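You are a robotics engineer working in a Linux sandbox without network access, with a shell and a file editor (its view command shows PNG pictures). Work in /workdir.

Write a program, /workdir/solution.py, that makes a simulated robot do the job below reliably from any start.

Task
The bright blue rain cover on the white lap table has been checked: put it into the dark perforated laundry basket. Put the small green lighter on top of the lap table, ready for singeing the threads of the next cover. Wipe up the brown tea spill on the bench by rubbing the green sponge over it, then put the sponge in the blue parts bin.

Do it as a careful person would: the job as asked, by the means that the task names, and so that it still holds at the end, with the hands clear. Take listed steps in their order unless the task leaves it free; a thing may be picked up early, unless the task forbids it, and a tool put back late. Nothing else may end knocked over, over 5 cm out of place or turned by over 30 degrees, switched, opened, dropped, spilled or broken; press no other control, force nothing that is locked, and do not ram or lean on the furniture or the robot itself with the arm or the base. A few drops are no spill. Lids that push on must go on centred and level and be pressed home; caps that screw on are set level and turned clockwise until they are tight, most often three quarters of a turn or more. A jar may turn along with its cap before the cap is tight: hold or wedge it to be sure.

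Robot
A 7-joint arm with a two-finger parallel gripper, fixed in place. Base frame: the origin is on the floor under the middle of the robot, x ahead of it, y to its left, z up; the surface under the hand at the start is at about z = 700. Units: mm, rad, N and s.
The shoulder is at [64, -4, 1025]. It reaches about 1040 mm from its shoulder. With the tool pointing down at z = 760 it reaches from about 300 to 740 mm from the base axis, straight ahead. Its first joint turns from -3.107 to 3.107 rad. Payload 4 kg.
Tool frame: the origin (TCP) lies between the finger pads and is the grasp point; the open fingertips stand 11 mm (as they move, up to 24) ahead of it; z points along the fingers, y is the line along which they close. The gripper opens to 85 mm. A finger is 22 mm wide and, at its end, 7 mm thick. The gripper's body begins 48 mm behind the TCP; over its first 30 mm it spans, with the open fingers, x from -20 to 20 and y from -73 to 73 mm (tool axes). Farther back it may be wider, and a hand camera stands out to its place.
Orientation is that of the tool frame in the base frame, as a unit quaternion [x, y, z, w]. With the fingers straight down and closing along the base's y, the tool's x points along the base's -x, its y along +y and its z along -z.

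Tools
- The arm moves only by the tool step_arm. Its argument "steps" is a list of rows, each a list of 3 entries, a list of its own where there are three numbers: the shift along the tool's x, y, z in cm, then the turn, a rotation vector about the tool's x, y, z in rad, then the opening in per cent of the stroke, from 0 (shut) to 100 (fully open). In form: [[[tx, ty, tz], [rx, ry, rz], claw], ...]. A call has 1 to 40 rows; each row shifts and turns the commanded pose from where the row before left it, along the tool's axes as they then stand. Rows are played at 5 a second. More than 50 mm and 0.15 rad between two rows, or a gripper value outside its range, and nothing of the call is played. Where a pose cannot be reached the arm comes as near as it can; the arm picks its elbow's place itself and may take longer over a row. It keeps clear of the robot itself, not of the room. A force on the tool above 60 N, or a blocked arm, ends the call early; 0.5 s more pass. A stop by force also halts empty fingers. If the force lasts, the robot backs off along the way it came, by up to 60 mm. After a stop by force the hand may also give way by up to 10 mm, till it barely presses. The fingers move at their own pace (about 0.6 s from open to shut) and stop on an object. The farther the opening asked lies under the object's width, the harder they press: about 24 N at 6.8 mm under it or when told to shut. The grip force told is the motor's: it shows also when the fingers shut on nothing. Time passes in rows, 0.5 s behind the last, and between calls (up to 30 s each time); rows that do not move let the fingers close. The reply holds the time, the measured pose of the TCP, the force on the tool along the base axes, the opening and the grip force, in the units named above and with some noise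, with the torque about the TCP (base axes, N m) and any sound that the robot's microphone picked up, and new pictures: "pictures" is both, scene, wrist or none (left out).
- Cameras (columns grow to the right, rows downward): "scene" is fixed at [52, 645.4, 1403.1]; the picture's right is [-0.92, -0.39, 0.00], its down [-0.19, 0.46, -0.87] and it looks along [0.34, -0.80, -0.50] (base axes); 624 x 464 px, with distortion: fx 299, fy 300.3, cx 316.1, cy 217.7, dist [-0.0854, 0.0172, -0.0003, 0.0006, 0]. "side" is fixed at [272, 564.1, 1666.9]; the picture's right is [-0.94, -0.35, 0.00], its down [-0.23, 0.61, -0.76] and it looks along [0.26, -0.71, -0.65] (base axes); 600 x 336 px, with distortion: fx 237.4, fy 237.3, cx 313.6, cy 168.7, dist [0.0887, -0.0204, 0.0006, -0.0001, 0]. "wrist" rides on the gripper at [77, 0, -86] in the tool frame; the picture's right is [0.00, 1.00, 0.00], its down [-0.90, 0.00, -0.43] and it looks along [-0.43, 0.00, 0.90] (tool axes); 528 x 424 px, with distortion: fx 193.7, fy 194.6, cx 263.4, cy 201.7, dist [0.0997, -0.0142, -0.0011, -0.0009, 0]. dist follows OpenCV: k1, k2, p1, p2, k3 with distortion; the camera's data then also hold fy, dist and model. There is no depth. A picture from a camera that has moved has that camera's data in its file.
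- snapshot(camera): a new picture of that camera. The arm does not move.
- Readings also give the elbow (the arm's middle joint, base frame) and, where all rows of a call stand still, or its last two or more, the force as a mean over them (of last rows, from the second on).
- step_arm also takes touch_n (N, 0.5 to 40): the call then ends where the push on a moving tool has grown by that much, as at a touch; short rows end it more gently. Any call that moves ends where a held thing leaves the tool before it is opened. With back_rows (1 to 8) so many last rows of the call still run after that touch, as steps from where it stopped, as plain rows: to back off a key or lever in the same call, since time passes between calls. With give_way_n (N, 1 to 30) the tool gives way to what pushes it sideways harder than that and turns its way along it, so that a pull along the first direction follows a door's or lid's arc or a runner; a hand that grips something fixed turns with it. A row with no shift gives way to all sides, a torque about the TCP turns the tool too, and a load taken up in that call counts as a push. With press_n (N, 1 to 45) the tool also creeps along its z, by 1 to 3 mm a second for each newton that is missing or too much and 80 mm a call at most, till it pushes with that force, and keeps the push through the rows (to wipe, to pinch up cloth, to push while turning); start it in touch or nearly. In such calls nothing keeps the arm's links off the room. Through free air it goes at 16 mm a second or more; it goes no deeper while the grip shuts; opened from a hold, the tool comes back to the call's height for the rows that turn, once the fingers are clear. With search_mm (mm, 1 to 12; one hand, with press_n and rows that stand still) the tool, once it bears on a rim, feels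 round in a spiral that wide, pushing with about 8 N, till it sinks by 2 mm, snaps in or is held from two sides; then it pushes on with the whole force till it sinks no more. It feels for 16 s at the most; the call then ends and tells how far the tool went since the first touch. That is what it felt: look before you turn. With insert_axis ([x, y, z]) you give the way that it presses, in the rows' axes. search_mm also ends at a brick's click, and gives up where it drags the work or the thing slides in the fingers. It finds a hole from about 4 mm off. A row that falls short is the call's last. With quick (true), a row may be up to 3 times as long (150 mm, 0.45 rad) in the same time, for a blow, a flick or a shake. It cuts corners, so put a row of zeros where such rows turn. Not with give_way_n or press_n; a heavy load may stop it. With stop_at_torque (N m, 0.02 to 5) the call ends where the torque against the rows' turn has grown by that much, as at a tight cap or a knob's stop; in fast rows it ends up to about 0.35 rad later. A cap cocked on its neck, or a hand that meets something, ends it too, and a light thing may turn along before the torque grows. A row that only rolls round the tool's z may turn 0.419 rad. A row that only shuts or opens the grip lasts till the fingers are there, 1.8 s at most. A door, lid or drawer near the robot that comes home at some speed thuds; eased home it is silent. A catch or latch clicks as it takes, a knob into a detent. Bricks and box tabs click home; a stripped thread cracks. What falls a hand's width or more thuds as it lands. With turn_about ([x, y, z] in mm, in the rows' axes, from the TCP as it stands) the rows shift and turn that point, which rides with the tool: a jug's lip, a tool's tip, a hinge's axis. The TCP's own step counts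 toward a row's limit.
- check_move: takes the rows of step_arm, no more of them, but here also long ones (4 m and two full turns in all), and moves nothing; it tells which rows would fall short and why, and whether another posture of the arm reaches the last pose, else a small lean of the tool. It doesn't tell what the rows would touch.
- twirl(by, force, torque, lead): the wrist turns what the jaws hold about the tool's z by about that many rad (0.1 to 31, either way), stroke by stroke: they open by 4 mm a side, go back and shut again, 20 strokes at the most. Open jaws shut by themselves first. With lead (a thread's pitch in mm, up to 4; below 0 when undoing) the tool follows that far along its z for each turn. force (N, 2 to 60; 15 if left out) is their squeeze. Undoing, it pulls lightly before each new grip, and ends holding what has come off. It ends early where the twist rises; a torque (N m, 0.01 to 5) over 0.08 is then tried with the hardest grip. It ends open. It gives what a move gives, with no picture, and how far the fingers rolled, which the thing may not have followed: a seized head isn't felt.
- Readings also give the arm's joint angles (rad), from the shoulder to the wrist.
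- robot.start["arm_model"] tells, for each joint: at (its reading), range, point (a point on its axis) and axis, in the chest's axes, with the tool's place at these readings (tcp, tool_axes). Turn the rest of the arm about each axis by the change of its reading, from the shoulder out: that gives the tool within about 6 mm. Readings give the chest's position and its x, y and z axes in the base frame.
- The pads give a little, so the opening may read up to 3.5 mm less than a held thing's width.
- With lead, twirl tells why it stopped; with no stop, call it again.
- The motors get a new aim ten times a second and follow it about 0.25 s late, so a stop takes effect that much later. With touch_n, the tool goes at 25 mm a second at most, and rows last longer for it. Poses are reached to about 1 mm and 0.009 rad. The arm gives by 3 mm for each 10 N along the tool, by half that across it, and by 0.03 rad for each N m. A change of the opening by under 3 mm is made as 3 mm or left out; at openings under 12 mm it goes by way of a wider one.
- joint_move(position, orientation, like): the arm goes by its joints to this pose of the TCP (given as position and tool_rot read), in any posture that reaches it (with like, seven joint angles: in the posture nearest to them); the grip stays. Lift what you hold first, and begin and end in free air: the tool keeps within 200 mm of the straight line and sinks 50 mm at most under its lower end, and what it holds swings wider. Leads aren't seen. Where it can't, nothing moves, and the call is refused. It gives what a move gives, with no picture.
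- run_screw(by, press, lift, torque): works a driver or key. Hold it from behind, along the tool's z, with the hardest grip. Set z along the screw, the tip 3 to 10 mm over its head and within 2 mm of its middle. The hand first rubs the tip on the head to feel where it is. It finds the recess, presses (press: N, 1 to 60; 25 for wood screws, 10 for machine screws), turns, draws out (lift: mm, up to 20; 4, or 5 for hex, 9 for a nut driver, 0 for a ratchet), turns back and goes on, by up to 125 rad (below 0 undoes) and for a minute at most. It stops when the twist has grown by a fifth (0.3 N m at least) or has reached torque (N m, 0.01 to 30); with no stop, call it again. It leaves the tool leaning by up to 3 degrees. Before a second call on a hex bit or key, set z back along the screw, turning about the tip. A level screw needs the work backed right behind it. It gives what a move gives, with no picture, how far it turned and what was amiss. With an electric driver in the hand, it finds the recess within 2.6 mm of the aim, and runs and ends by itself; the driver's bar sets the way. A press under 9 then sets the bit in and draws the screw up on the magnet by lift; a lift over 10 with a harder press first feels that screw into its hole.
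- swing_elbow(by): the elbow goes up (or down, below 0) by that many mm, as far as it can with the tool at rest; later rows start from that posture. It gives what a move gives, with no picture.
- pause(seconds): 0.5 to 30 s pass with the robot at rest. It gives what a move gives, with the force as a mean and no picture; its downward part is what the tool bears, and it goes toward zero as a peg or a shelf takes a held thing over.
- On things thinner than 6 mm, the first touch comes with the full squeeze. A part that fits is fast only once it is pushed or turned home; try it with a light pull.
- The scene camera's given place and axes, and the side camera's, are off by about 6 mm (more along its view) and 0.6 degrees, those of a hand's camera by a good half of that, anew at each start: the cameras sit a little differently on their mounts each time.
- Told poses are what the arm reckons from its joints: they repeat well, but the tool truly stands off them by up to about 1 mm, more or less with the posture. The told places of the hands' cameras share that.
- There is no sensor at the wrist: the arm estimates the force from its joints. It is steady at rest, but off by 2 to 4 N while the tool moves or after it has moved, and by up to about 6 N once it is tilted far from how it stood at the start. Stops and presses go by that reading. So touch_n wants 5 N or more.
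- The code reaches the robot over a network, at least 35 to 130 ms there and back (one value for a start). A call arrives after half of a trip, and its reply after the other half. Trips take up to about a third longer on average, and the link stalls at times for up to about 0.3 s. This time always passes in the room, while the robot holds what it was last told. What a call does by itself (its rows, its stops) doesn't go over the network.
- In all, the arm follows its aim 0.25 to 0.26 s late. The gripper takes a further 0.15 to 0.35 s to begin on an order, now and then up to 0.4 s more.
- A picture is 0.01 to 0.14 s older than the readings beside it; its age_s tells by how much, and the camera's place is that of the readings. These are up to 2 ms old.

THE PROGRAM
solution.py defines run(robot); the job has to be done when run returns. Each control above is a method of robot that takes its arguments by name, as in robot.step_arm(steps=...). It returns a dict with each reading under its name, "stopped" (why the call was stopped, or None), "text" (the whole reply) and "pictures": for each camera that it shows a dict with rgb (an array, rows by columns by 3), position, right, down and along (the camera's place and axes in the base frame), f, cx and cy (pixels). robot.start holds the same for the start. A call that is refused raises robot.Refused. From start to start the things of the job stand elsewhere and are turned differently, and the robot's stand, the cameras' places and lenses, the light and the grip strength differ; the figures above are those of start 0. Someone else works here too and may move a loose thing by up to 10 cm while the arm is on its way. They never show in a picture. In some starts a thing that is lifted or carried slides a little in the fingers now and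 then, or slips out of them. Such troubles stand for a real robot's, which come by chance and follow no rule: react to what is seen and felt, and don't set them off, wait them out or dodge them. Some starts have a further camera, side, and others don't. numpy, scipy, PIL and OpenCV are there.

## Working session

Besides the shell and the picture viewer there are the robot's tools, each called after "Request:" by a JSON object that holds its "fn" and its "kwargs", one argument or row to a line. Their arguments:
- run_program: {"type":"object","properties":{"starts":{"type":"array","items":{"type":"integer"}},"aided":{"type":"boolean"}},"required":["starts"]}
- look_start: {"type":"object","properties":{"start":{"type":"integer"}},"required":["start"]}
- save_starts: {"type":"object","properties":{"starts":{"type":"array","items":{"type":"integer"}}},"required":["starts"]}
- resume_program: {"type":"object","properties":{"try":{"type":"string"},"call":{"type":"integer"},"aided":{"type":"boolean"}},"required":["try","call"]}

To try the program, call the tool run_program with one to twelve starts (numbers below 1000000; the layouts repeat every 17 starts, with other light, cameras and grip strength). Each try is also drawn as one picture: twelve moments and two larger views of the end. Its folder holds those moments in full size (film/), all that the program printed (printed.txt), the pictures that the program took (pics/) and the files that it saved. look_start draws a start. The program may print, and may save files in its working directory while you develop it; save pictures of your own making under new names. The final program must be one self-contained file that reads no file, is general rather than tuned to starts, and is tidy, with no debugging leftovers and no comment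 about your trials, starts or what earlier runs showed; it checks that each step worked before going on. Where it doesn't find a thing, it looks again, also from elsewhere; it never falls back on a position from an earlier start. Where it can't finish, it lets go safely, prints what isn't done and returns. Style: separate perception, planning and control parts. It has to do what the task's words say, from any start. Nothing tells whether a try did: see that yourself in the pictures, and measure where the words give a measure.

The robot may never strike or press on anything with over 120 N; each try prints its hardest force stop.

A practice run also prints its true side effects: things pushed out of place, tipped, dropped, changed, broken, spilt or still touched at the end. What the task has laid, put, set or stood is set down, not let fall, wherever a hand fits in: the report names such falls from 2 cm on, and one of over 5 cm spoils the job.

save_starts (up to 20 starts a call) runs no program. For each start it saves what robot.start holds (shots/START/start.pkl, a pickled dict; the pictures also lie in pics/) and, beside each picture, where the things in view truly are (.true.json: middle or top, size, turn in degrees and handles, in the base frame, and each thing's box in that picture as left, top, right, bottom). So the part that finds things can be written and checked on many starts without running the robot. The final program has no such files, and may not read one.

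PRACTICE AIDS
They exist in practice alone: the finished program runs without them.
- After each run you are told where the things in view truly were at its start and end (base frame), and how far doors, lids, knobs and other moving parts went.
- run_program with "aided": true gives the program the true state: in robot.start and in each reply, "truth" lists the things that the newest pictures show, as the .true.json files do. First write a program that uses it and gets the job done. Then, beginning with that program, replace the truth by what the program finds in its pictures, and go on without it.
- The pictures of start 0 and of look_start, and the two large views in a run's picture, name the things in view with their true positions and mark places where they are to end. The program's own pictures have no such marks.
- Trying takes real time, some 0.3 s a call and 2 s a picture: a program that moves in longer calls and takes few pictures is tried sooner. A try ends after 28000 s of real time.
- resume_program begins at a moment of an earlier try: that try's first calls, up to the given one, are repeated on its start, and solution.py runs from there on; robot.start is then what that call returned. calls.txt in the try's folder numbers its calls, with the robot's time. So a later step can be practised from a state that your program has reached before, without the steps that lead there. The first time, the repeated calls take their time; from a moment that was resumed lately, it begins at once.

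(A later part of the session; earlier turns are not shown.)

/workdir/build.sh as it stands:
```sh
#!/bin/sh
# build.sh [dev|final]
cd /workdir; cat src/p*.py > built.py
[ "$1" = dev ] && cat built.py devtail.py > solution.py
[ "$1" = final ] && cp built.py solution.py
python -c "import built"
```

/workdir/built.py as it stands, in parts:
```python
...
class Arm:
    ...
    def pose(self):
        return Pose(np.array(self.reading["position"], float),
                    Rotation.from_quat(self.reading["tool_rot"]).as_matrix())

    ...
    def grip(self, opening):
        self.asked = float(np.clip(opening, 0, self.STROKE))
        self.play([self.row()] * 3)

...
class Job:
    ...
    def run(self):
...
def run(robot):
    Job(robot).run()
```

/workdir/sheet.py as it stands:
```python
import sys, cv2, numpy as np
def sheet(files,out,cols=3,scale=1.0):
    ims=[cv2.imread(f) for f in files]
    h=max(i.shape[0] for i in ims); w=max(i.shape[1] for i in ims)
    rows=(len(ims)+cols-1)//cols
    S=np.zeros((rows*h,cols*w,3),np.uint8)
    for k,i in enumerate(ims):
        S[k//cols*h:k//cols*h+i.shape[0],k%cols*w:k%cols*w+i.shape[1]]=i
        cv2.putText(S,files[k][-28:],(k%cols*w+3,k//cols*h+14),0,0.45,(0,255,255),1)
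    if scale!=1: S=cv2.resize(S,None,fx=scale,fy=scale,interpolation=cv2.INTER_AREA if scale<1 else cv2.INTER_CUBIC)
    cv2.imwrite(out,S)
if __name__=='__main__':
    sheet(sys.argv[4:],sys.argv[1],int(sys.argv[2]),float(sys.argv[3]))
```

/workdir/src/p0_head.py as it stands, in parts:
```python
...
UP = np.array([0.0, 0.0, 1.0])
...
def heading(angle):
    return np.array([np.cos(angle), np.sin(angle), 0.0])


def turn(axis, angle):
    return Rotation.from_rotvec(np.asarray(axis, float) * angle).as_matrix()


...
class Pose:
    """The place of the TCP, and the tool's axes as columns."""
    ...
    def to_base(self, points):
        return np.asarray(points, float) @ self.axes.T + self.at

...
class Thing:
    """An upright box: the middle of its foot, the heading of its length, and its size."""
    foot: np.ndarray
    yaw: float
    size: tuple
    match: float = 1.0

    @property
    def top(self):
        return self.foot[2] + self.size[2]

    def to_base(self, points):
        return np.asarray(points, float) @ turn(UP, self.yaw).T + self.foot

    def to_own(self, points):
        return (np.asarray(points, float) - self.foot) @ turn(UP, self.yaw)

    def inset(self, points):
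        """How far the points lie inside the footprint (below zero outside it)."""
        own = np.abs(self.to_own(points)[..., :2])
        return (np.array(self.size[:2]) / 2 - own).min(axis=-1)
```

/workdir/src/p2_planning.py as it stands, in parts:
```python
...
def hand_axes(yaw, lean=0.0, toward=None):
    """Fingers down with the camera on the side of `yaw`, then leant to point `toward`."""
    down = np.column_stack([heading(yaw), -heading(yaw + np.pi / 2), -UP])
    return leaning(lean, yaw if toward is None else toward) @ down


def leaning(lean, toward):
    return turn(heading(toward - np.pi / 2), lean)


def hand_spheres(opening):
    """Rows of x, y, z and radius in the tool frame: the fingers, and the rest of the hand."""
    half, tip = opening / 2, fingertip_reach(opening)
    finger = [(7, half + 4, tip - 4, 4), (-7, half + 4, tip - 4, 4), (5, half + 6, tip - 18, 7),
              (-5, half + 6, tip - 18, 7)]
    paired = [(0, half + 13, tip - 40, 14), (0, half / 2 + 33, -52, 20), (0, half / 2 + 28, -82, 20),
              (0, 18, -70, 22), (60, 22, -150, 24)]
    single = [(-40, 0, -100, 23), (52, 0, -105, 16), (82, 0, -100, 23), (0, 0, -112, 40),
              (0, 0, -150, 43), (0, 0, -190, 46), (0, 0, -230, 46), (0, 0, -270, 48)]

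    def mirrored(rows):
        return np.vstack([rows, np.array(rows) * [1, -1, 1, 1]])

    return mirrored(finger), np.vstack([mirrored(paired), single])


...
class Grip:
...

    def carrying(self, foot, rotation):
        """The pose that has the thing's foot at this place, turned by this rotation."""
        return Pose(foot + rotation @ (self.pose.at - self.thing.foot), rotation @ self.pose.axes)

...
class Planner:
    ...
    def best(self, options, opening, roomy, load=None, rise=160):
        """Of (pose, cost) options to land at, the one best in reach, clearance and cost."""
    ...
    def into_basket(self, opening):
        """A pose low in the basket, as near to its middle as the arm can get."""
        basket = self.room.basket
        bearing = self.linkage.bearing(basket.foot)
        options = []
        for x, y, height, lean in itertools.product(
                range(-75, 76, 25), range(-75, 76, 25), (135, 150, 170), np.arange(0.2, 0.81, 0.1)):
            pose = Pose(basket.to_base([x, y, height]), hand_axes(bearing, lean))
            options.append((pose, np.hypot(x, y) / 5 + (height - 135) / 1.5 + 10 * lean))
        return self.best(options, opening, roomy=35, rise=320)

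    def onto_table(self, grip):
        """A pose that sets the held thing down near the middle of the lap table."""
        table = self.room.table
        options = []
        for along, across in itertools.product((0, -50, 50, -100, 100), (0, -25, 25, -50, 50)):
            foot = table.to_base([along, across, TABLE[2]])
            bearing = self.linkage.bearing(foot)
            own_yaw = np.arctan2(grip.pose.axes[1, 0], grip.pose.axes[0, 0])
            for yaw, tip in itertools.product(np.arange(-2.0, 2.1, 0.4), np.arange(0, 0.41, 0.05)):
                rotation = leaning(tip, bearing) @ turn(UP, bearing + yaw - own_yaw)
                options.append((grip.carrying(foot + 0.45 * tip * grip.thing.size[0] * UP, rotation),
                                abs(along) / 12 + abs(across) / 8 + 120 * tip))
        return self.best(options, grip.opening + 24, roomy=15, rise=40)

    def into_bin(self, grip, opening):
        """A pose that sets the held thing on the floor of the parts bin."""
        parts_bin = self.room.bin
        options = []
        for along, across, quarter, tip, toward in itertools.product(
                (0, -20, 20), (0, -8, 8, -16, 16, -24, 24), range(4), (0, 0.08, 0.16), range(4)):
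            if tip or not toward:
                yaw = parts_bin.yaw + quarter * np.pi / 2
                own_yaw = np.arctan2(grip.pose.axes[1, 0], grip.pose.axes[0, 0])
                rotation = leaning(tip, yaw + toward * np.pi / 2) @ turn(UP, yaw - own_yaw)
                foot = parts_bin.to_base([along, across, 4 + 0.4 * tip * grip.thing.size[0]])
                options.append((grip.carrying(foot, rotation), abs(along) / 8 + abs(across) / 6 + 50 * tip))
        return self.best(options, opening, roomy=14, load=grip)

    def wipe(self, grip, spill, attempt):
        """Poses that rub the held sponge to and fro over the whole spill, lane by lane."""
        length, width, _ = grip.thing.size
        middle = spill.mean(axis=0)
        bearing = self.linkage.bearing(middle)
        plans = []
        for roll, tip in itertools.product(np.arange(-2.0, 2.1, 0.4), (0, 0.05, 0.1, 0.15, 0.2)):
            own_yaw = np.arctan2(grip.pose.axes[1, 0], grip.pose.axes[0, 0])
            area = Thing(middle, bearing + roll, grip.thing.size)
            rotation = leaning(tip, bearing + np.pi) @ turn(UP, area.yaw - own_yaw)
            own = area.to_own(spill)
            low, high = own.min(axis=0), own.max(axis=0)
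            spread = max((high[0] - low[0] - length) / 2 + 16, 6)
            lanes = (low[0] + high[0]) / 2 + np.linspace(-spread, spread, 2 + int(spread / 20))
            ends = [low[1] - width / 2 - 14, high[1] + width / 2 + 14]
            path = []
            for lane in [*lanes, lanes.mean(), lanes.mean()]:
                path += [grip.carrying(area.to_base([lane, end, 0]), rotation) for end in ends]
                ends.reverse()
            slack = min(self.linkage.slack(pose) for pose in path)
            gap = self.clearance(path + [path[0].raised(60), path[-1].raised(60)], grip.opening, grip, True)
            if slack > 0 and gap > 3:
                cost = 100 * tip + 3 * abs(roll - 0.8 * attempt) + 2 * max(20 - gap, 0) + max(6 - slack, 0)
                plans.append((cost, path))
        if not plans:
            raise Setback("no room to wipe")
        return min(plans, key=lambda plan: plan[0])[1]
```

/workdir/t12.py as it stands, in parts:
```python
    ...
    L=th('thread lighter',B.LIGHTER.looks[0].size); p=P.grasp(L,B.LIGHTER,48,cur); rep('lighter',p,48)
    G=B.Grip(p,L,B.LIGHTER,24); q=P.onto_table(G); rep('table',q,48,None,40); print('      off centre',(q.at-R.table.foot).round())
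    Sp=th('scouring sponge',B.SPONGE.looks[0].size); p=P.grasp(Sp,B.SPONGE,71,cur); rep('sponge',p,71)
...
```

```bash
cd /workdir; python - <<'E'
p='src/p2_planning.py'; s=open(p).read()
a=s.index("    paired = ["); b=s.index("    def mirrored")
s=s[:a]+'''    linkage = [(0, half + 13, tip - 40, 14), (0, half / 2 + 33, -52, 20), (0, half / 2 + 28, -82, 20),
               (0, 18, -70, 22), (-45, 14, -90, 9), (-45, 14, -112, 9)]
    cameras = [(73, 8, -98, 9), (84, 8, -93, 9), (90, 8, -106, 9), (79, 8, -111, 9), (52, 3, -110, 12),
               (60, 22, -150, 24)]
    wrist = [(0, 0, -112, 39), (0, 0, -150, 42), (0, 0, -190, 45), (0, 0, -230, 45), (0, 0, -270, 47)]

'''+s[b:]
s=s.replace("np.vstack([mirrored(paired), single])","np.vstack([mirrored(linkage + cameras), wrist])")
a=s.index("        for x, y, height, lean in itertools.product("); b=s.index("    def onto_table")
s=s[:a]+'''        for back, aside, height, lean in itertools.product(
                range(0, 101, 12), (0, -15, 15, -35, 35), (135, 150, 165), np.arange(0.2, 0.81, 0.05)):
            at = basket.foot - back * heading(bearing) + aside * heading(bearing + np.pi / 2) + height * UP
            options.append((Pose(at, hand_axes(bearing, lean)),
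                            np.hypot(back, aside) / 6 + (height - 135) / 2 + 10 * lean))
        return self.best(options, opening, roomy=35, rise=320)

'''+s[b:]
a=s.index("        for along, across, quarter, tip, toward in"); b=s.index("    def wipe(")
s=s[:a]+'''        for quarter, along, ahead, tip, list_ in itertools.product(
                range(4), (0, -20, 20), range(-12, 29, 5), np.arange(-0.3, 0.31, 0.05), (0, -0.12, 0.12)):
            yaw = parts_bin.yaw + quarter * np.pi / 2
            rotation = leaning(list_, yaw + np.pi / 2) @ leaning(tip, yaw) @ turn(UP, yaw - grip.yaw)
            foot = parts_bin.to_base([along, 0, 3 + 0.4 * np.hypot(tip, list_) * grip.thing.size[0]])
            options.append((grip.carrying(foot + ahead * heading(yaw), rotation),
                            abs(along) / 8 + abs(ahead) / 10 + 30 * abs(tip) + 50 * abs(list_)))
        return self.best(options, opening, roomy=14, load=grip)

'''+s[b:]
s=s.replace('''    def carrying(self, foot''','''    @property
    def yaw(self):
        """The heading of the thing's end that is on the camera's side."""
        ahead = heading(self.thing.yaw) @ self.pose.axes[:, 0] > 0
        return self.thing.yaw + (0 if ahead else np.pi)

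    def carrying(self, foot''')
s=s.replace("            own_yaw = np.arctan2(grip.pose.axes[1, 0], grip.pose.axes[0, 0])\n","").replace("own_yaw","grip.yaw")
open(p,'w').write(s)
E
./build.sh dev; sed -i 's/B.Grip(p,L,B.LIGHTER,24)/B.Grip(p,L,B.LIGHTER,24)/' t12.py; python t12.py | grep -E "basket|bin|sponge"
```

```text
   basket  [ 734. -584.  865.] lean 0.60 roll 0.00 slack 0 clear 19 t 0.7
   sponge  [ 330. -330.  731.] lean 0.00 roll 1.39 slack 91 clear 42 t 0.1
   bin     [ 349. -594.  738.] lean 0.15 roll 1.38 slack 72 clear 11 t 2.3
   basket  [ 820. -265.  835.] lean 0.35 roll 0.00 slack 17 clear 52 t 0.1
   sponge  [380.  20. 731.] lean 0.00 roll 0.44 slack 74 clear 20 t 0.0
   bin     [ 362. -160.  738.] lean 0.15 roll -1.06 slack 70 clear 11 t 2.0
   basket  [ 731. -487.  835.] lean 0.40 roll 0.00 slack 8 clear 35 t 0.2
   sponge  [ 330. -230.  731.] lean 0.00 roll 1.21 slack 108 clear 22 t 0.1
   bin     [ 327. -458.  738.] lean 0.15 roll 0.36 slack 154 clear 11 t 1.7
   basket  [ 734. -584.  865.] lean 0.60 roll 0.00 slack 0 clear 19 t 0.7
   sponge  [ 330. -330.  731.] lean 0.00 roll 1.39 slack 91 clear 38 t 0.1
   bin     [ 285. -556.  738.] lean 0.15 roll -1.49 slack 81 clear 11 t 2.7
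   basket  [ 770. -315.  835.] lean 0.25 roll 0.00 slack 14 clear 61 t 0.1
   sponge  [330. -30. 731.] lean 0.00 roll 0.61 slack 25 clear 42 t 0.0
   bin     [ 360. -300.  738.] lean 0.15 roll 1.15 slack 115 clear 11 t 2.3
   basket  [ 731. -487.  835.] lean 0.40 roll 0.00 slack 8 clear 35 t 0.2
   sponge  [ 330. -230.  731.] lean 0.00 roll 1.21 slack 108 clear 38 t 0.1
   bin     [ 282. -410.  738.] lean 0.15 roll -1.09 slack 121 clear 11 t 2.1
   basket  [ 731. -487.  835.] lean 0.40 roll 0.00 slack 8 clear 35 t 0.2
   sponge  [ 330. -230.  731.] lean 0.00 roll 1.21 slack 108 clear 38 t 0.1
   bin     [ 308. -413.  738.] lean 0.15 roll -0.95 slack 135 clear 11 t 1.9
   basket  [ 770. -415.  835.] lean 0.40 roll 0.00 slack 15 clear 47 t 0.1
   sponge  [ 333. -128.  733.] lean 0.20 roll 0.79 slack 94 clear 18 t 0.1
   bin     [ 275. -275.  744.] lean 0.10 roll 1.45 slack 85 clear 14 t 2.3
   basket  [ 770. -415.  835.] lean 0.40 roll 0.00 slack 15 clear 47 t 0.1
   sponge  [ 330. -130.  731.] lean 0.00 roll 0.95 slack 53 clear 42 t 0.0
   bin     [ 271. -336.  738.] lean 0.15 roll -1.19 slack 111 clear 11 t 2.3
   basket  [ 770. -315.  835.] lean 0.25 roll 0.00 slack 14 clear 61 t 0.1
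   sponge  [330. -30. 731.] lean 0.00 roll 0.61 slack 25 clear 42 t 0.0
   bin     [ 284. -257.  738.] lean 0.15 roll 0.46 slack 52 clear 11 t 1.7
   basket  [ 770. -315.  835.] lean 0.25 roll 0.00 slack 14 clear 61 t 0.1
   sponge  [330. -30. 731.] lean 0.00 roll 0.61 slack 25 clear 42 t 0.0
   bin     [ 305. -293.  738.] lean 0.15 roll -1.62 slack 68 clear 11 t 2.9
   basket  [ 731. -487.  835.] lean 0.40 roll 0.00 slack 8 clear 35 t 0.2
   sponge  [ 330. -230.  731.] lean 0.00 roll 1.21 slack 108 clear 42 t 0.1
   bin     [ 288. -487.  738.] lean 0.15 roll -0.94 slack 136 clear 11 t 1.9
   basket  [ 770. -365.  835.] lean 0.35 roll 0.00 slack 24 clear 57 t 0.1
   sponge  [330. -80. 731.] lean 0.00 roll 0.79 slack 35 clear 42 t 0.0
   bin     [ 336. -340.  738.] lean 0.15 roll 0.88 slack 142 clear 11 t 1.8
   basket  [ 770. -365.  835.] lean 0.35 roll 0.00 slack 24 clear 57 t 0.1
   sponge  [330. -80. 731.] lean 0.00 roll 0.79 slack 35 clear 42 t 0.0
   bin     [ 351. -347.  738.] lean 0.15 roll 1.18 slack 112 clear 11 t 2.3
   basket  [ 731. -487.  835.] lean 0.40 roll 0.00 slack 8 clear 35 t 0.2
   sponge  [ 330. -230.  731.] lean 0.00 roll 1.21 slack 108 clear 29 t 0.1
   bin     [ 316. -437.  738.] lean 0.15 roll -0.16 slack 161 clear 11 t 1.7
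   basket  [ 770. -265.  835.] lean 0.20 roll 0.00 slack 17 clear 68 t 0.1
   sponge  [330.  20. 731.] lean 0.00 roll 0.43 slack 24 clear 42 t 0.0
   bin     [ 293. -209.  738.] lean 0.15 roll 0.57 slack 27 clear 11 t 1.7
   basket  [ 787. -427.  850.] lean 0.45 roll -0.02 slack 7 clear 35 t 0.5
   sponge  [ 380. -180.  731.] lean 0.00 roll 1.01 slack 120 clear 27 t 0.1
   bin     [ 353. -394.  738.] lean 0.15 roll 1.28 slack 102 clear 11 t 2.4
```

Request:
{"fn": "run_program", "kwargs": {
  "starts": [34]
}}

```text
start 34: the program ran to its end; ended at 421 s after 236 calls; force stops 0; side effects: none; picture: runs/008_start34/film.png
truly, at the start (base frame, mm): bright blue rain cover middle [844.0, 83.0, 960.0], its own corners (two of the hem, then the upper outer ends) [[759.0, 169.0, 967.0], [753.0, 32.0, 959.0], [904.0, -70.0, 971.0], [949.0, 197.0, 959.0]], the middle of its top edge [933.0, 67.0, 953.0], 90% lying open; laundry basket middle [770.0, -615.0, 874.0], turned -90.0 degrees; thread lighter middle [350.0, 143.0, 706.0], turned -124.0 degrees; lap table top top [780.0, -20.0, 950.0], turned -90.0 degrees; scouring sponge middle [330.0, -330.0, 713.0]; parts bin middle [336.0, -597.0, 762.0], turned 11.0 degrees
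truly, at the end (base frame, mm): bright blue rain cover middle [690.0, -580.0, 775.0], its own corners (two of the hem, then the upper outer ends) [[708.0, -540.0, 747.0], [627.0, -548.0, 751.0], [726.0, -651.0, 764.0], [738.0, -590.0, 750.0]], the middle of its top edge [756.0, -570.0, 804.0], 32% lying open; laundry basket middle [770.0, -615.0, 874.0], turned -90.0 degrees; thread lighter middle [793.0, -3.0, 956.0], turned 180.0 degrees; lap table top top [780.0, -20.0, 950.0], turned -90.0 degrees; scouring sponge middle [336.0, -331.0, 713.0]; parts bin middle [336.0, -597.0, 762.0], turned 11.0 degrees
truly, parts that move: left folding leg turns from 0 (shut) to 96 (open) degrees: -0 at the start, -0 to 0.2 on the way, 0.2 at the end; right folding leg turns from 0 (shut) to 96 (open) degrees: -0 at the start, -0 to -0 on the way, -0 at the end
Could not put the rain cover into the laundry basket at try 1: the cover is not seen inside the basket
Could not put the lighter on the lap table at try 1: the lighter is not seen on the lap table
Could not wipe up the tea spill at try 1: the wiped place is not in sight
Could not wipe up the tea spill at try 2: the wiped place is not in sight
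Could not wipe up the tea spill at try 3: the wiped place is not in sight
Could not wipe up the tea spill at try 4: the wiped place is not in sight
Could not wipe up the tea spill at try 5: the wiped place is not in sight
Could not wipe up the tea spill at try 6: the wiped place is not in sight
Could not put the sponge in the parts bin at try 1: the parts bin is not in sight
Could not put the sponge in the parts bin at try 2: the parts bin is not in sight
Could not put the sponge in the parts bin at try 3: the parts bin is not in sight
Could not put the sponge in the parts bin at try 4: the parts bin is not in sight
Could not put the sponge in the parts bin at try 5: the parts bin is not in sight
Could not put the sponge in the parts bin at try 6: the parts bin is not in sight
Not done: wipe up the tea spill; put the sponge in the parts bin
```

```bash
cd /workdir; head -150 runs/008_start34/log.txt | cut -c1-230
```

```text
#1 joint_move 0 {} t5.8 [299.8, 420.3, 1180.1] F[-2.6, 0.3, -1.6] w85.2/0.1 q[ 1.16  0.38  0.03  0.96  0.13  1.73 -1.1 ] 
#2 snapshot
#3 step_arm 12 {} t8.9 [389.9, 29.0, 1178.6] F[-1.8, -1.5, -2.3] w85.2/0.1 q[ 0.45 -0.07  0.32  1.51  0.04  1.56 -0.12] 
#4 snapshot
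#5 step_arm 12 {} t12.2 [309.3, -359.3, 1180.0] F[0.4, 1.8, -1.2] w85.2/0.1 q[-0.48  0.3   0.87  1.17 -0.37  1.73  1.26] 
#6 snapshot
#7 step_arm 11 {} t15.1 [435.9, -388.0, 1241.4] F[-3.6, -1.2, -5.8] w85.2/0.0 q[ 0.02 -0.02  0.81  1.55  0.02  0.8  -0.01] 
#8 snapshot
#9 step_arm 6 {} t17.1 [561.9, -199.6, 1239.2] F[-1.7, -0.5, -6.5] w85.2/0.1 q[ 0.2  -0.01  0.58  1.55  0.01  0.8  -0.  ] 
#10 snapshot
#11 step_arm 7 {} t19.2 [599.1, 27.1, 1241.8] F[-3.5, -0.9, -4.9] w85.2/0.0 q[ 0.38 -0.    0.34  1.54 -0.    0.8   0.  ] 
#12 snapshot
#13 step_arm 7 {} t21.3 [537.9, 249.1, 1240.0] F[-3.3, 2.3, -3.0] w85.2/0.1 q[0.58 0.   0.1  1.54 0.   0.8  0.  ] 
#14 snapshot
  mount_error -> [ 2.54 -3.72 -1.08 -0.   -0.01 -0.  ] (1.0s)
  find_table -> T([798.7  -1.5 700. ] yaw 91 w400.0 m0.87) (0.2s)
  find_basket -> T([ 771.6 -622.5  700. ] yaw 180 w422.0 m0.95) (0.2s)
  find_bin -> T([ 337.9 -596.9  700. ] yaw 280 w150.0 m0.98) (0.2s)
  find_bottle -> T([ 506.9 -410.8  700. ] yaw 0 w66.0 m1.00) (0.1s)
  find_cloth -> Cloth([846.  95. 965.] d95 n1709) (0.0s)
#15 step_arm 3 {} t24.4 [538.4, 248.5, 1240.0] F[-3.1, 1.8, -3.0] w60.0/0.0 q[ 0.58  0.    0.1   1.54 -0.    0.8   0.01] ['mean force: [-3.08, 1.78, -2.96]']
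#16 step_arm 8 {} t26.6 [796.7, 129.8, 1163.7] F[-2.9, 1.9, -4.9] w60.5/0.0 q[ 0.24  0.75  0.22  0.52 -0.16  1.33 -0.  ] 
#17 snapshot
#18 step_arm 3 {} t28.1 [806.1, 50.8, 1165.5] F[-2.2, 0.7, -3.5] w60.0/0.1 q[ 0.1   0.75  0.19  0.5  -0.19  1.35  0.11] 
#19 snapshot
  find_cloth -> Cloth([847.  95. 965.] d96 n2631) (0.0s)
  pinch -> P([805.9  91.5 965. ] z[ 0.48  0.06 -0.88] x[0.87 0.11 0.48]) (0.0s)
#20 step_arm 4 {} t29.6 [806.5, 91.7, 1035.7] F[-3.9, -1.3, -3.4] w60.5/0.1 q[ 0.19  0.76  0.18  0.89 -0.16  1.    0.08] 
#21 snapshot
  cloth_is_there -> True (0.0s)
#22 step_arm 4 {'touch_n': 6.0} t33.4 [806.0, 91.1, 973.0] F[-2.6, -0.4, -1.6] w60.5/0.2 q[ 0.21  0.79  0.2   1.04 -0.2   0.83  0.11] ["stopped in row 4: the force on the tool changed by as much as was asked; the commanded pose no
#23 snapshot
  cloth_is_there -> True (0.0s)
#24 step_arm 1 {} t34.5 [804.8, 90.9, 975.1] F[-2.5, -0.7, -2.8] w60.0/0.1 q[ 0.21  0.78  0.2   1.04 -0.2   0.83  0.11] 
#25 step_arm 3 {} t37.2 [805.1, 91.4, 977.8] F[-1.3, 1.1, 1.0] w2.0/24.0 q[ 0.21  0.78  0.2   1.02 -0.2   0.85  0.11] ['mean force: [-1.73, 0.15, -0.05]']
#26 step_arm 14 {} t40.6 [745.6, 84.1, 1225.4] F[-1.7, 0.7, -4.3] w2.0/23.8 q[ 0.17  0.68  0.21  0.41 -0.17  1.56  0.04] 
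#27 snapshot
  between_fingers -> True (0.0s)
  into_basket -> P([ 726.4 -583.   865. ] z[ 0.42 -0.37 -0.83] x[ 0.62 -0.54  0.56]) (0.6s)
#28 step_arm 30 {} t47.9 [562.1, -438.7, 1298.3] F[-2.3, -0.5, -4.8] w2.0/23.6 q[-0.65  0.58  0.3   0.39 -0.23  1.58  0.06] 
#29 snapshot
  between_fingers -> True (0.0s)
  find_basket -> T([ 770.4 -620.7  700. ] yaw -0 w422.0 m0.82) (0.1s)
#30 step_arm 16 {} t52.0 [675.2, -537.2, 1103.0] F[-2.3, -0.5, -5.8] w2.0/23.4 q[-0.67  0.92  0.27  0.4  -0.26  1.22  0.06] 
#31 step_arm 17 {'touch_n': 6.0} t62.7 [725.8, -582.5, 864.1] F[1.1, -0.1, -5.3] w2.0/23.7 q[-0.66  1.25  0.3   0.45 -0.35  0.87  0.1 ] 
#32 step_arm 3 {} t64.5 [725.7, -582.7, 864.6] F[1.2, -0.1, -5.3] w60.5/0.2 q[-0.66  1.25  0.3   0.45 -0.35  0.87  0.1 ] ['mean force: [1.13, -0.11, -5.31]']
#33 step_arm 14 {} t68.0 [664.7, -527.0, 1124.0] F[-1.9, -0.8, -3.9] w60.5/0.0 q[-0.66  0.89  0.31  0.39 -0.29  1.28  0.07] 
#34 step_arm 3 {} t69.3 [726.9, -504.2, 1164.0] F[-1.2, -1.7, -8.2] w60.5/0.0 q[-0.53  0.82  0.35  0.54 -0.25  1.   -0.01] 
#35 snapshot
#36 step_arm 4 {} t70.8 [647.4, -592.0, 1168.4] F[-2.3, -0.4, -3.9] w60.5/0.0 q[-0.75  0.82  0.25  0.53 -0.33  1.02  0.2 ] 
#37 snapshot
  locate_cover -> None (0.0s)
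PRINT Could not put the rain cover into the laundry basket at try 1: the cover is not seen inside the basket
#38 step_arm 2 {} t72.0 [639.9, -585.0, 1208.3] F[-2.5, -0.5, -6.6] w60.5/0.0 q[-0.77  0.82  0.26  0.38 -0.32  1.16  0.16] 
#39 step_arm 38 {} t80.3 [300.9, 310.3, 1182.3] F[-1.7, 2.6, -3.1] w60.5/0.1 q[ 0.98  0.13 -0.04  1.29  0.13  1.64 -1.  ] 
#40 step_arm 3 {} t81.9 [301.1, 310.2, 1182.3] F[-1.8, 2.6, -3.1] w85.2/0.1 q[ 0.98  0.13 -0.04  1.29  0.13  1.64 -1.  ] ['mean force: [-1.8, 2.57, -3.01]']
#41 snapshot
#42 step_arm 13 {} t85.3 [388.4, -80.3, 1178.7] F[0.6, 1.7, -3.4] w85.2/0.0 q[ 0.24 -0.06  0.48  1.5  -0.01  1.55  0.24] 
#43 snapshot
#44 step_arm 11 {} t89.0 [313.0, -469.3, 1183.2] F[-3.2, 0.8, -1.9] w85.2/0.1 q[-0.84  0.58  0.82  0.73 -0.6   1.92  1.34] 
#45 snapshot
#46 step_arm 12 {} t92.9 [505.4, -305.8, 1238.9] F[-2.9, -0.5, -6.0] w85.2/0.1 q[ 0.29 -0.02  0.89  1.55  0.01  0.8   0.  ] 
#47 snapshot
#48 step_arm 6 {} t94.9 [591.5, -95.3, 1239.9] F[-3.1, 0.2, -5.5] w85.2/0.1 q[ 0.46 -0.01  0.64  1.55  0.    0.8   0.  ] 
#49 snapshot
#50 step_arm 7 {} t97.0 [583.8, 132.6, 1239.8] F[-4.6, 0.4, -4.0] w85.2/0.1 q[0.63 0.   0.39 1.54 0.   0.81 0.  ] 
#51 snapshot
#52 step_arm 7 {} t99.2 [478.9, 338.7, 1240.8] F[-2.6, 1.4, -2.8] w85.2/0.0 q[ 0.82  0.    0.14  1.53 -0.    0.8   0.  ] 
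#53 snapshot
  find_table -> T([809.8  -2.4 700. ] yaw 90 w400.0 m0.93) (0.2s)
  find_basket -> T([ 771.1 -623.5  700. ] yaw 180 w422.0 m0.96) (0.2s)
  find_bin -> T([ 337.3 -596.9  700. ] yaw 281 w150.0 m0.99) (0.2s)
  find_bottle -> T([ 509.3 -410.9  700. ] yaw 0 w66.0 m1.00) (0.0s)
#54 step_arm 28 {} t106.2 [730.1, -503.8, 1163.0] F[-3.4, 0.0, -5.2] w85.2/0.0 q[-0.48  0.85  0.6   0.52 -0.5   1.04  0.05] 
#55 snapshot
#56 step_arm 4 {} t107.8 [646.5, -595.2, 1167.1] F[-3.0, -1.9, -7.1] w85.2/0.1 q[-0.69  0.83  0.5   0.54 -0.57  1.04  0.26] 
#57 snapshot
  locate_cover -> [ 698.17 -574.75  792.23] (0.0s)
  cover_on_rim -> False (0.0s)
  find_box -> T([347.4 137.3 700. ] yaw 56 w24.0 m0.72) (0.4s)
#58 step_arm 3 {} t109.9 [646.8, -594.8, 1167.1] F[-3.9, -1.3, -7.0] w48.5/0.1 q[-0.69  0.83  0.5   0.55 -0.57  1.03  0.26] ['mean force: [-3.86, -1.31, -6.98]']
  grasp -> P([345.6 134.7 728.4] z[ 0.11  0.16 -0.98] x[0.55 0.81 0.2 ]) (0.0s)
#59 step_arm 37 {} t118.1 [344.3, 136.0, 870.6] F[-0.3, -0.2, -0.9] w48.5/0.0 q[ 0.3   0.22 -0.02  2.34 -0.29  0.44  0.91] 
#60 snapshot
  find_box -> T([347. 136. 700.] yaw 56 w24.0 m0.80) (0.0s)
  grasp -> P([345.3 133.4 728.4] z[ 0.11  0.17 -0.98] x[0.54 0.82 0.2 ]) (0.0s)
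#61 step_arm 3 {} t119.6 [345.7, 132.6, 783.1] F[-1.7, 1.8, -0.6] w48.5/0.0 q[ 0.17  0.51 -0.19  2.44 -0.5   0.05  1.15] 
#62 snapshot
  find_box -> T([347.2 135.2 700. ] yaw 56 w24.0 m0.82) (0.0s)
  grasp -> P([345.4 132.6 728.4] z[ 0.11  0.17 -0.98] x[0.54 0.82 0.2 ]) (0.0s)
#63 step_arm 1 {} t120.5 [345.4, 132.9, 756.1] F[-1.5, 3.1, 0.4] w48.5/0.1 q[ 0.09  0.62 -0.29  2.45 -0.48 -0.09  1.15] 
#64 step_arm 2 {'touch_n': 6.0} t122.2 [345.7, 132.4, 728.1] F[-1.8, 2.1, -2.0] w48.5/0.1 q[ 0.07  0.74 -0.32  2.46 -0.45 -0.21  1.14] 
#65 snapshot
  box_is_there -> True (0.0s)
#66 step_arm 3 {} t124.1 [345.7, 132.3, 728.3] F[-1.5, 2.2, -1.4] w24.0/23.8 q[ 0.07  0.74 -0.32  2.46 -0.45 -0.21  1.14] ['mean force: [-1.66, 2.17, -1.54]']
#67 step_arm 2 {} t125.1 [346.2, 132.5, 773.6] F[-1.9, 1.0, -0.9] w24.0/23.7 q[ 0.13  0.55 -0.23  2.44 -0.48  0.01  1.14] 
  onto_table -> P([781.5  -2.8 978.3] z[ 0.2  -0.   -0.98] x[0.98 0.   0.2 ]) (0.1s)
#68 step_arm 38 {} t133.4 [780.3, -2.6, 1018.1] F[-1.9, 0.8, -3.0] w24.0/23.6 q[ 0.06  0.98  0.32  0.41 -0.29  1.57  0.08] 
#69 step_arm 4 {'touch_n': 6.0} t135.8 [781.6, -3.2, 980.4] F[0.7, -0.3, -1.1] w24.0/23.5 q[ 0.07  0.97  0.32  0.54 -0.28  1.46  0.09] ["stopped in row 4: the force on the tool changed by as much as was asked; the commanded pose n
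#70 step_arm 3 {} t137.6 [781.5, -3.1, 980.2] F[0.7, -0.3, -1.3] w48.0/0.0 q[ 0.07  0.97  0.32  0.54 -0.28  1.45  0.09] ['mean force: [0.72, -0.28, -1.25]']
#71 step_arm 4 {} t139.2 [763.1, -2.8, 1050.5] F[-2.5, 0.9, -3.0] w48.0/0.1 q[ 0.06  0.93  0.32  0.4  -0.27  1.63  0.06] 
#72 step_arm 4 {} t140.7 [778.9, -60.9, 1149.8] F[-3.1, 0.1, -4.8] w48.0/0.0 q[-0.03  0.75  0.29  0.51 -0.28  1.44  0.17] 
#73 snapshot
#74 step_arm 4 {} t142.2 [778.1, 56.9, 1150.8] F[-4.3, 0.5, -2.5] w48.0/0.1 q[ 0.18  0.75  0.32  0.52 -0.22  1.44 -0.02] 
#75 snapshot
  find_box -> None (0.0s)
PRINT Could not put the lighter on the lap table at try 1: the lighter is not seen on the lap table
#76 step_arm 3 {} t143.5 [762.3, 55.9, 1190.5] F[-2.8, 3.6, -2.3] w48.0/0.1 q[ 0.16  0.75  0.32  0.38 -0.22  1.57 -0.03] 
#77 step_arm 16 {} t148.1 [300.4, 311.1, 1180.5] F[-2.7, 1.7, -1.3] w48.0/0.1 q[ 1.17  0.13  0.19  1.3   0.1   1.63 -0.97] 
#78 step_arm 3 {} t150.6 [299.8, 310.0, 1181.6] F[-2.9, 1.5, -1.5] w85.2/0.1 q[ 1.17  0.12  0.19  1.31  0.1   1.63 -0.97] ['mean force: [-2.82, 1.6, -1.3]']
#79 snapshot
#80 step_arm 13 {} t153.9 [388.4, -80.9, 1179.0] F[-3.3, 0.1, -1.4] w85.2/0.0 q[ 0.58 -0.09  0.78  1.5   0.03  1.56  0.2 ] 
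#81 snapshot
#82 step_arm 11 {} t157.0 [309.8, -469.5, 1181.0] F[-1.8, 2.0, -3.6] w85.2/0.2 q[-0.81  0.6   0.95  0.74 -0.68  1.94  1.39] 
#83 snapshot
#84 step_arm 12 {} t160.4 [506.7, -305.4, 1239.9] F[-1.1, 1.5, -6.8] w85.2/0.1 q[ 0.68 -0.04  1.26  1.55  0.07  0.81 -0.04] 
#85 snapshot
#86 step_arm 6 {} t163.1 [591.2, -97.9, 1238.6] F[-3.4, -0.2, -6.3] w85.2/0.0 q[ 0.82 -0.03  0.99  1.56  0.04  0.8  -0.01] 
#87 snapshot
#88 step_arm 7 {} t165.3 [583.0, 134.2, 1240.2] F[-2.7, -0.9, -4.0] w85.2/0.0 q[ 0.96 -0.01  0.72  1.55  0.01  0.8   0.  ] 
#89 snapshot
#90 step_arm 7 {} t167.5 [480.2, 338.4, 1240.0] F[-2.2, 0.8, -2.5] w85.2/0.0 q[ 1.12 -0.    0.45  1.54  0.    0.8   0.  ] 
#91 snapshot
  find_table -> T([811.1  -2.7 700. ] yaw 90 w400.0 m0.92) (0.2s)
  find_basket -> T([ 770.9 -623.7  700. ] yaw 180 w422.0 m0.96) (0.2s)
  find_bin -> T([ 337.2 -597.7  700. ] yaw 281 w150.0 m0.99) (0.2s)
  find_bottle -> T([ 510.1 -411.4  700. ] yaw 0 w66.0 m1.00) (0.1s)
  find_box -> T([788.5  -5.4 950. ] yaw 1 w24.0 m0.68) (0.3s)
  find_spill -> A(339, 3)[ 331. -151.  700.] (0.1s)
#92 step_arm 17 {} t173.5 [367.6, -100.7, 900.1] F[-2.6, 1.2, -2.4] w85.2/0.0 q[ 0.5   0.21  0.93  2.27 -0.28  0.61  0.13] 
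#93 snapshot
#94 step_arm 5 {} t175.3 [305.6, -206.6, 900.3] F[-2.9, 1.0, -1.3] w85.2/0.1 q[ 0.05  0.2   0.92  2.27 -0.36  0.64  0.62] 
#95 snapshot
  find_spill -> A(352, 3)[ 330. -150.  700.] (0.0s)
  find_box -> T([ 330.6 -332.5  700. ] yaw 28 w47.0 m0.93) (0.2s)
#96 step_arm 4 {} t177.1 [381.7, -298.7, 979.6] F[-2.0, 1.1, -3.4] w85.2/0.1 q[ 0.02  0.39  1.04  1.8  -0.4   1.02  0.26] 
#97 snapshot
#98 step_arm 4 {} t178.7 [287.6, -374.7, 980.3] F[-1.8, -0.6, -4.2] w85.2/0.0 q[-0.31  0.37  1.    1.8  -0.44  1.03  0.58] 
#99 snapshot
  find_bin -> T([ 307.6 -574.3  700. ] yaw 209 w150.0 m0.82) (0.2s)
  find_box -> T([ 330.9 -332.3  700. ] yaw 28 w47.0 m0.98) (0.0s)
#100 step_arm 3 {} t180.7 [287.8, -374.4, 980.3] F[-1.9, -0.5, -4.3] w71.2/0.0 q[-0.31  0.37  1.    1.8  -0.44  1.03  0.57] ['mean force: [-1.82, -0.45, -4.32]']
  grasp -> P([ 330.9 -332.3  731.1] z[-0. -0. -1.] x[ 0.88  0.47 -0.  ]) (0.1s)
#101 step_arm 13 {} t183.9 [330.6, -333.1, 870.4] F[-1.6, 0.4, -0.2] w71.2/0.0 q[-0.5   0.54  0.56  1.84 -0.35  0.87  1.72] 
#102 snapshot
  find_box -> T([ 330.5 -331.3  700. ] yaw 28 w47.0 m0.96) (0.0s)
  grasp -> P([ 330.5 -331.3  731.1] z[-0. -0. -1.] x[ 0.88  0.47 -0.  ]) (0.1s)
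#103 step_arm 3 {} t185.3 [331.1, -331.4, 786.1] F[-0.8, 2.2, -2.7] w71.2/0.0 q[-0.59  0.68  0.44  1.92 -0.47  0.64  1.81] 
#104 snapshot
  find_box -> T([ 331.3 -331.8  700. ] yaw 28 w47.0 m0.96) (0.0s)
```

View /workdir/runs/008_start34/film.png

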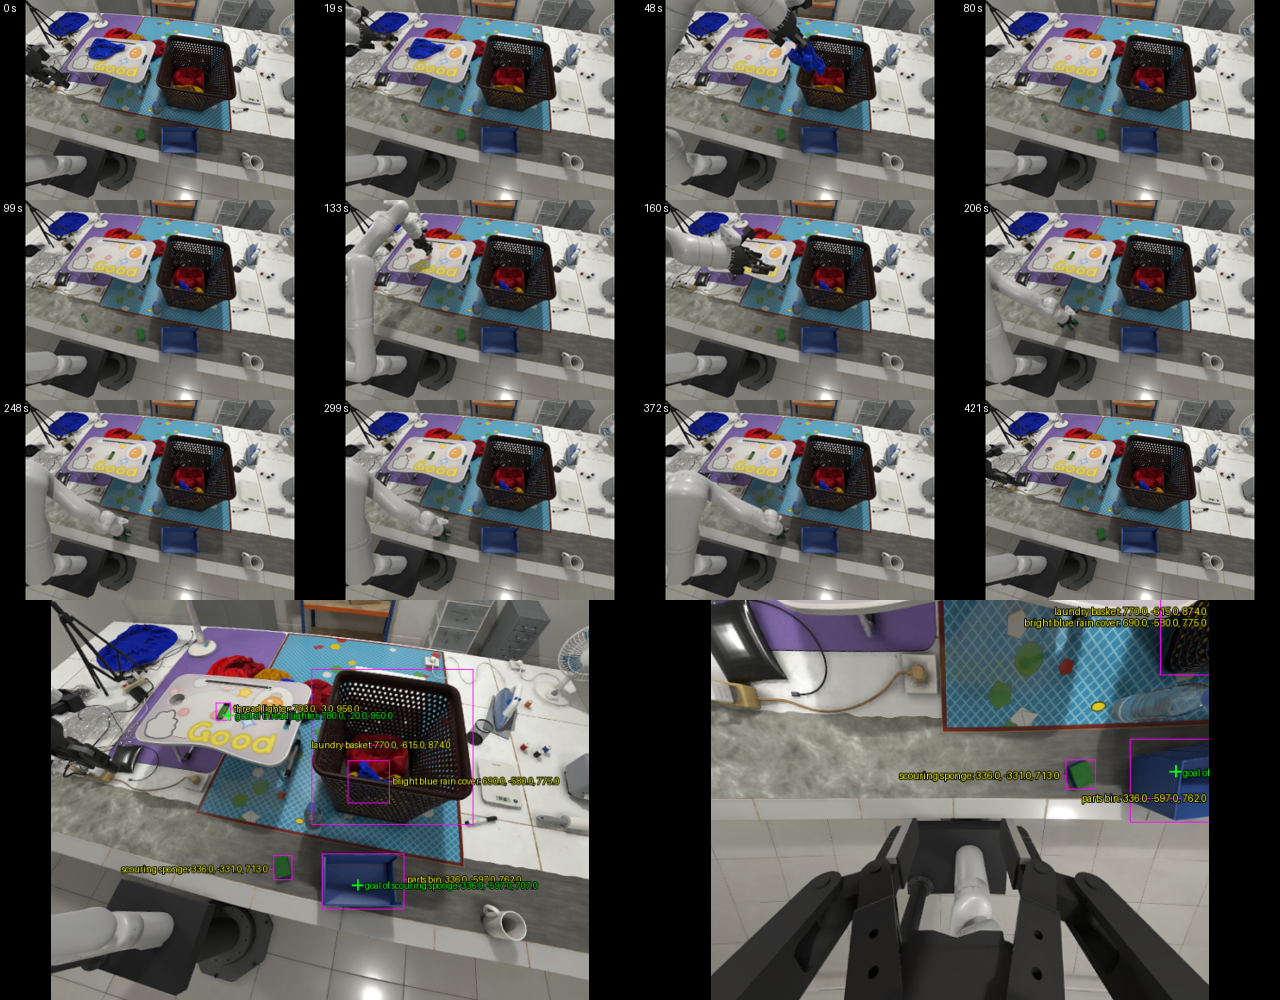

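```bash
cd /workdir; sed -n 150,400p runs/008_start34/log.txt | cut -c1-200 | grep -n -E "spill_left|find_bin|snapshot|press_n" | head -40; ls runs/008_start34/pics | grep png | tr '\n' ' '; cat runs/008_start34/pics/035_wrist.json
```

```text
5:#107 snapshot
8:#109 snapshot
11:#111 snapshot
16:#114 step_arm 40 {'press_n': 7.0} t206.4 [355.1, -104.1, 726.0] F[-4.1, -3.8, 7.9] w28.8/8.6 q[-0.04  0.73  0.4   2.32 -1.07  0.28  0.88] 
17:#115 step_arm 13 {'press_n': 7.0} t209.6 [297.6, -206.1, 725.5] F[1.7, 6.3, 7.5] w28.8/8.3 q[-0.49  0.72  0.32  2.31 -1.    0.25  1.21] 
20:#118 snapshot
22:#120 snapshot
24:  spill_left -> ([], 0.8892045454545454) (0.0s)
27:#122 snapshot
32:#125 step_arm 40 {'press_n': 7.0} t230.7 [332.8, -97.8, 725.5] F[-2.9, -3.3, 8.2] w28.8/8.4 q[-0.2   0.7   0.18  2.39 -1.06  0.11  1.28] 
33:#126 step_arm 13 {'press_n': 7.0} t233.8 [319.5, -218.2, 725.2] F[-2.3, 6.8, 7.0] w28.8/8.4 q[-0.47  0.73  0.32  2.23 -0.83  0.3   1.41] 
36:#129 snapshot
38:#131 snapshot
40:  spill_left -> ([], 0.8835227272727273) (0.0s)
43:#133 snapshot
48:#136 step_arm 40 {'press_n': 7.0} t256.2 [331.8, -99.1, 724.8] F[-2.0, -4.6, 7.5] w29.2/8.4 q[-0.2   0.7   0.19  2.39 -1.07  0.12  1.3 ] 
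49:#137 step_arm 13 {'press_n': 7.0} t259.4 [319.3, -220.2, 724.6] F[-1.5, 6.4, 6.9] w28.8/7.3 q[-0.46  0.74  0.34  2.23 -0.82  0.3   1.41] 
52:#140 snapshot
54:#142 snapshot
56:  spill_left -> ([], 0.875) (0.0s)
59:#144 snapshot
64:#147 step_arm 40 {'press_n': 7.0} t282.1 [332.9, -98.1, 724.2] F[-0.7, -4.5, 6.1] w28.8/8.4 q[-0.18  0.7   0.2   2.39 -1.07  0.13  1.3 ] 
65:#148 step_arm 13 {'press_n': 7.0} t285.3 [319.0, -220.6, 724.1] F[-1.9, 4.5, 4.0] w28.5/7.5 q[-0.46  0.74  0.34  2.23 -0.83  0.31  1.42] 
68:#151 snapshot
70:#153 snapshot
72:  spill_left -> ([], 0.8778409090909091) (0.0s)
75:#155 snapshot
80:#158 step_arm 40 {'press_n': 7.0} t307.6 [333.6, -98.2, 723.8] F[-2.1, -2.0, 4.5] w28.5/6.9 q[-0.2   0.7   0.18  2.39 -1.07  0.12  1.3 ] 
81:#159 step_arm 13 {'press_n': 7.0} t310.8 [320.5, -220.2, 723.6] F[-1.5, 5.9, 7.9] w28.5/7.5 q[-0.47  0.74  0.33  2.22 -0.83  0.3   1.42] 
84:#162 snapshot
86:#164 snapshot
88:  spill_left -> ([], 0.875) (0.0s)
91:#166 snapshot
96:#169 step_arm 40 {'press_n': 7.0} t333.4 [333.4, -97.3, 723.9] F[-2.1, -2.1, 5.4] w28.5/7.0 q[-0.22  0.7   0.16  2.39 -1.08  0.11  1.3 ] 
97:#170 step_arm 13 {'press_n': 7.0} t336.6 [320.0, -218.5, 723.7] F[-0.2, 7.5, 7.5] w28.0/6.3 q[-0.47  0.74  0.32  2.23 -0.83  0.3   1.42] 
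100:#173 snapshot
102:#175 snapshot
104:  spill_left -> ([], 0.8664772727272727) (0.0s)
113:#182 snapshot
115:#184 snapshot
000_scene.png 000_side.png 000_wrist.png 003_wrist.png 005_wrist.png 008_wrist.png 010_wrist.png 012_wrist.png 015_wrist.png 017_wrist.png 021_wrist.png 023_wrist.png 026_wrist.png 028_wrist.png 033_wrist.png 036_wrist.png 044_wrist.png 046_wrist.png 051_wrist.png 054_wrist.png 056_wrist.png 059_wrist.png 061_wrist.png 063_wrist.png 066_wrist.png 069_wrist.png 071_wrist.png 075_wrist.png 077_wrist.png 080_wrist.png 091_wrist.png 093_wrist.png 098_wrist.png 100_wrist.png 102_wrist.png 105_wrist.png 107_wrist.png 109_wrist.png 111_wrist.png 114_wrist.png 116_wrist.png 118_wrist.png 120_wrist.png 124_wrist.png 126_wrist.png 129_wrist.png 131_wrist.png 133_wrist.png 142_wrist.png 144_wrist.png 146_wrist.png 155_wrist.png 157_wrist.png 159_wrist.png 168_wrist.png 170_wrist.png 172_wrist.png 180_wrist.png 182_wrist.png 184_wrist.png 192_wrist.png 195_wrist.png 197_wrist.png 205_wrist.png 207_wrist.png 215_wrist.png 217_wrist.png 220_wrist.png 222_wrist.png 225_wrist.png 228_wrist.png 230_wrist.png 232_wrist.png 234_wrist.png 236_wrist.png 238_wrist.png 240_wrist.png 242_wrist.png 244_wrist.png 246_wrist.png 248_wrist.png 251_wrist.png 253_wrist.png 255_wrist.png 257_wrist.png 259_wrist.png 261_wrist.png 263_wrist.png 265_wrist.png cat: runs/008_start34/pics/035_wrist.json: No such file or directory
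```

```bash
cd /workdir; cd runs/008_start34/pics; L=$(ls *_wrist.png); python - <<'E'
import re,glob,subprocess
pics=sorted(glob.glob('*_wrist.png'))[1:]
ns=[int(m) for m in re.findall(r'#(\d+) snapshot',open('../log.txt').read())]
m=dict(zip(ns,pics)); print(len(ns),len(pics))
sel=[m[n] for n in (17,19,29,35,37,73,75,97,99,118,120)]+[m[n] for n in ns[-4:-3]]
subprocess.run(['python','/workdir/sheet.py','/workdir/v/a.png','4','0.75']+sel)
E
```

```text
86 86
```

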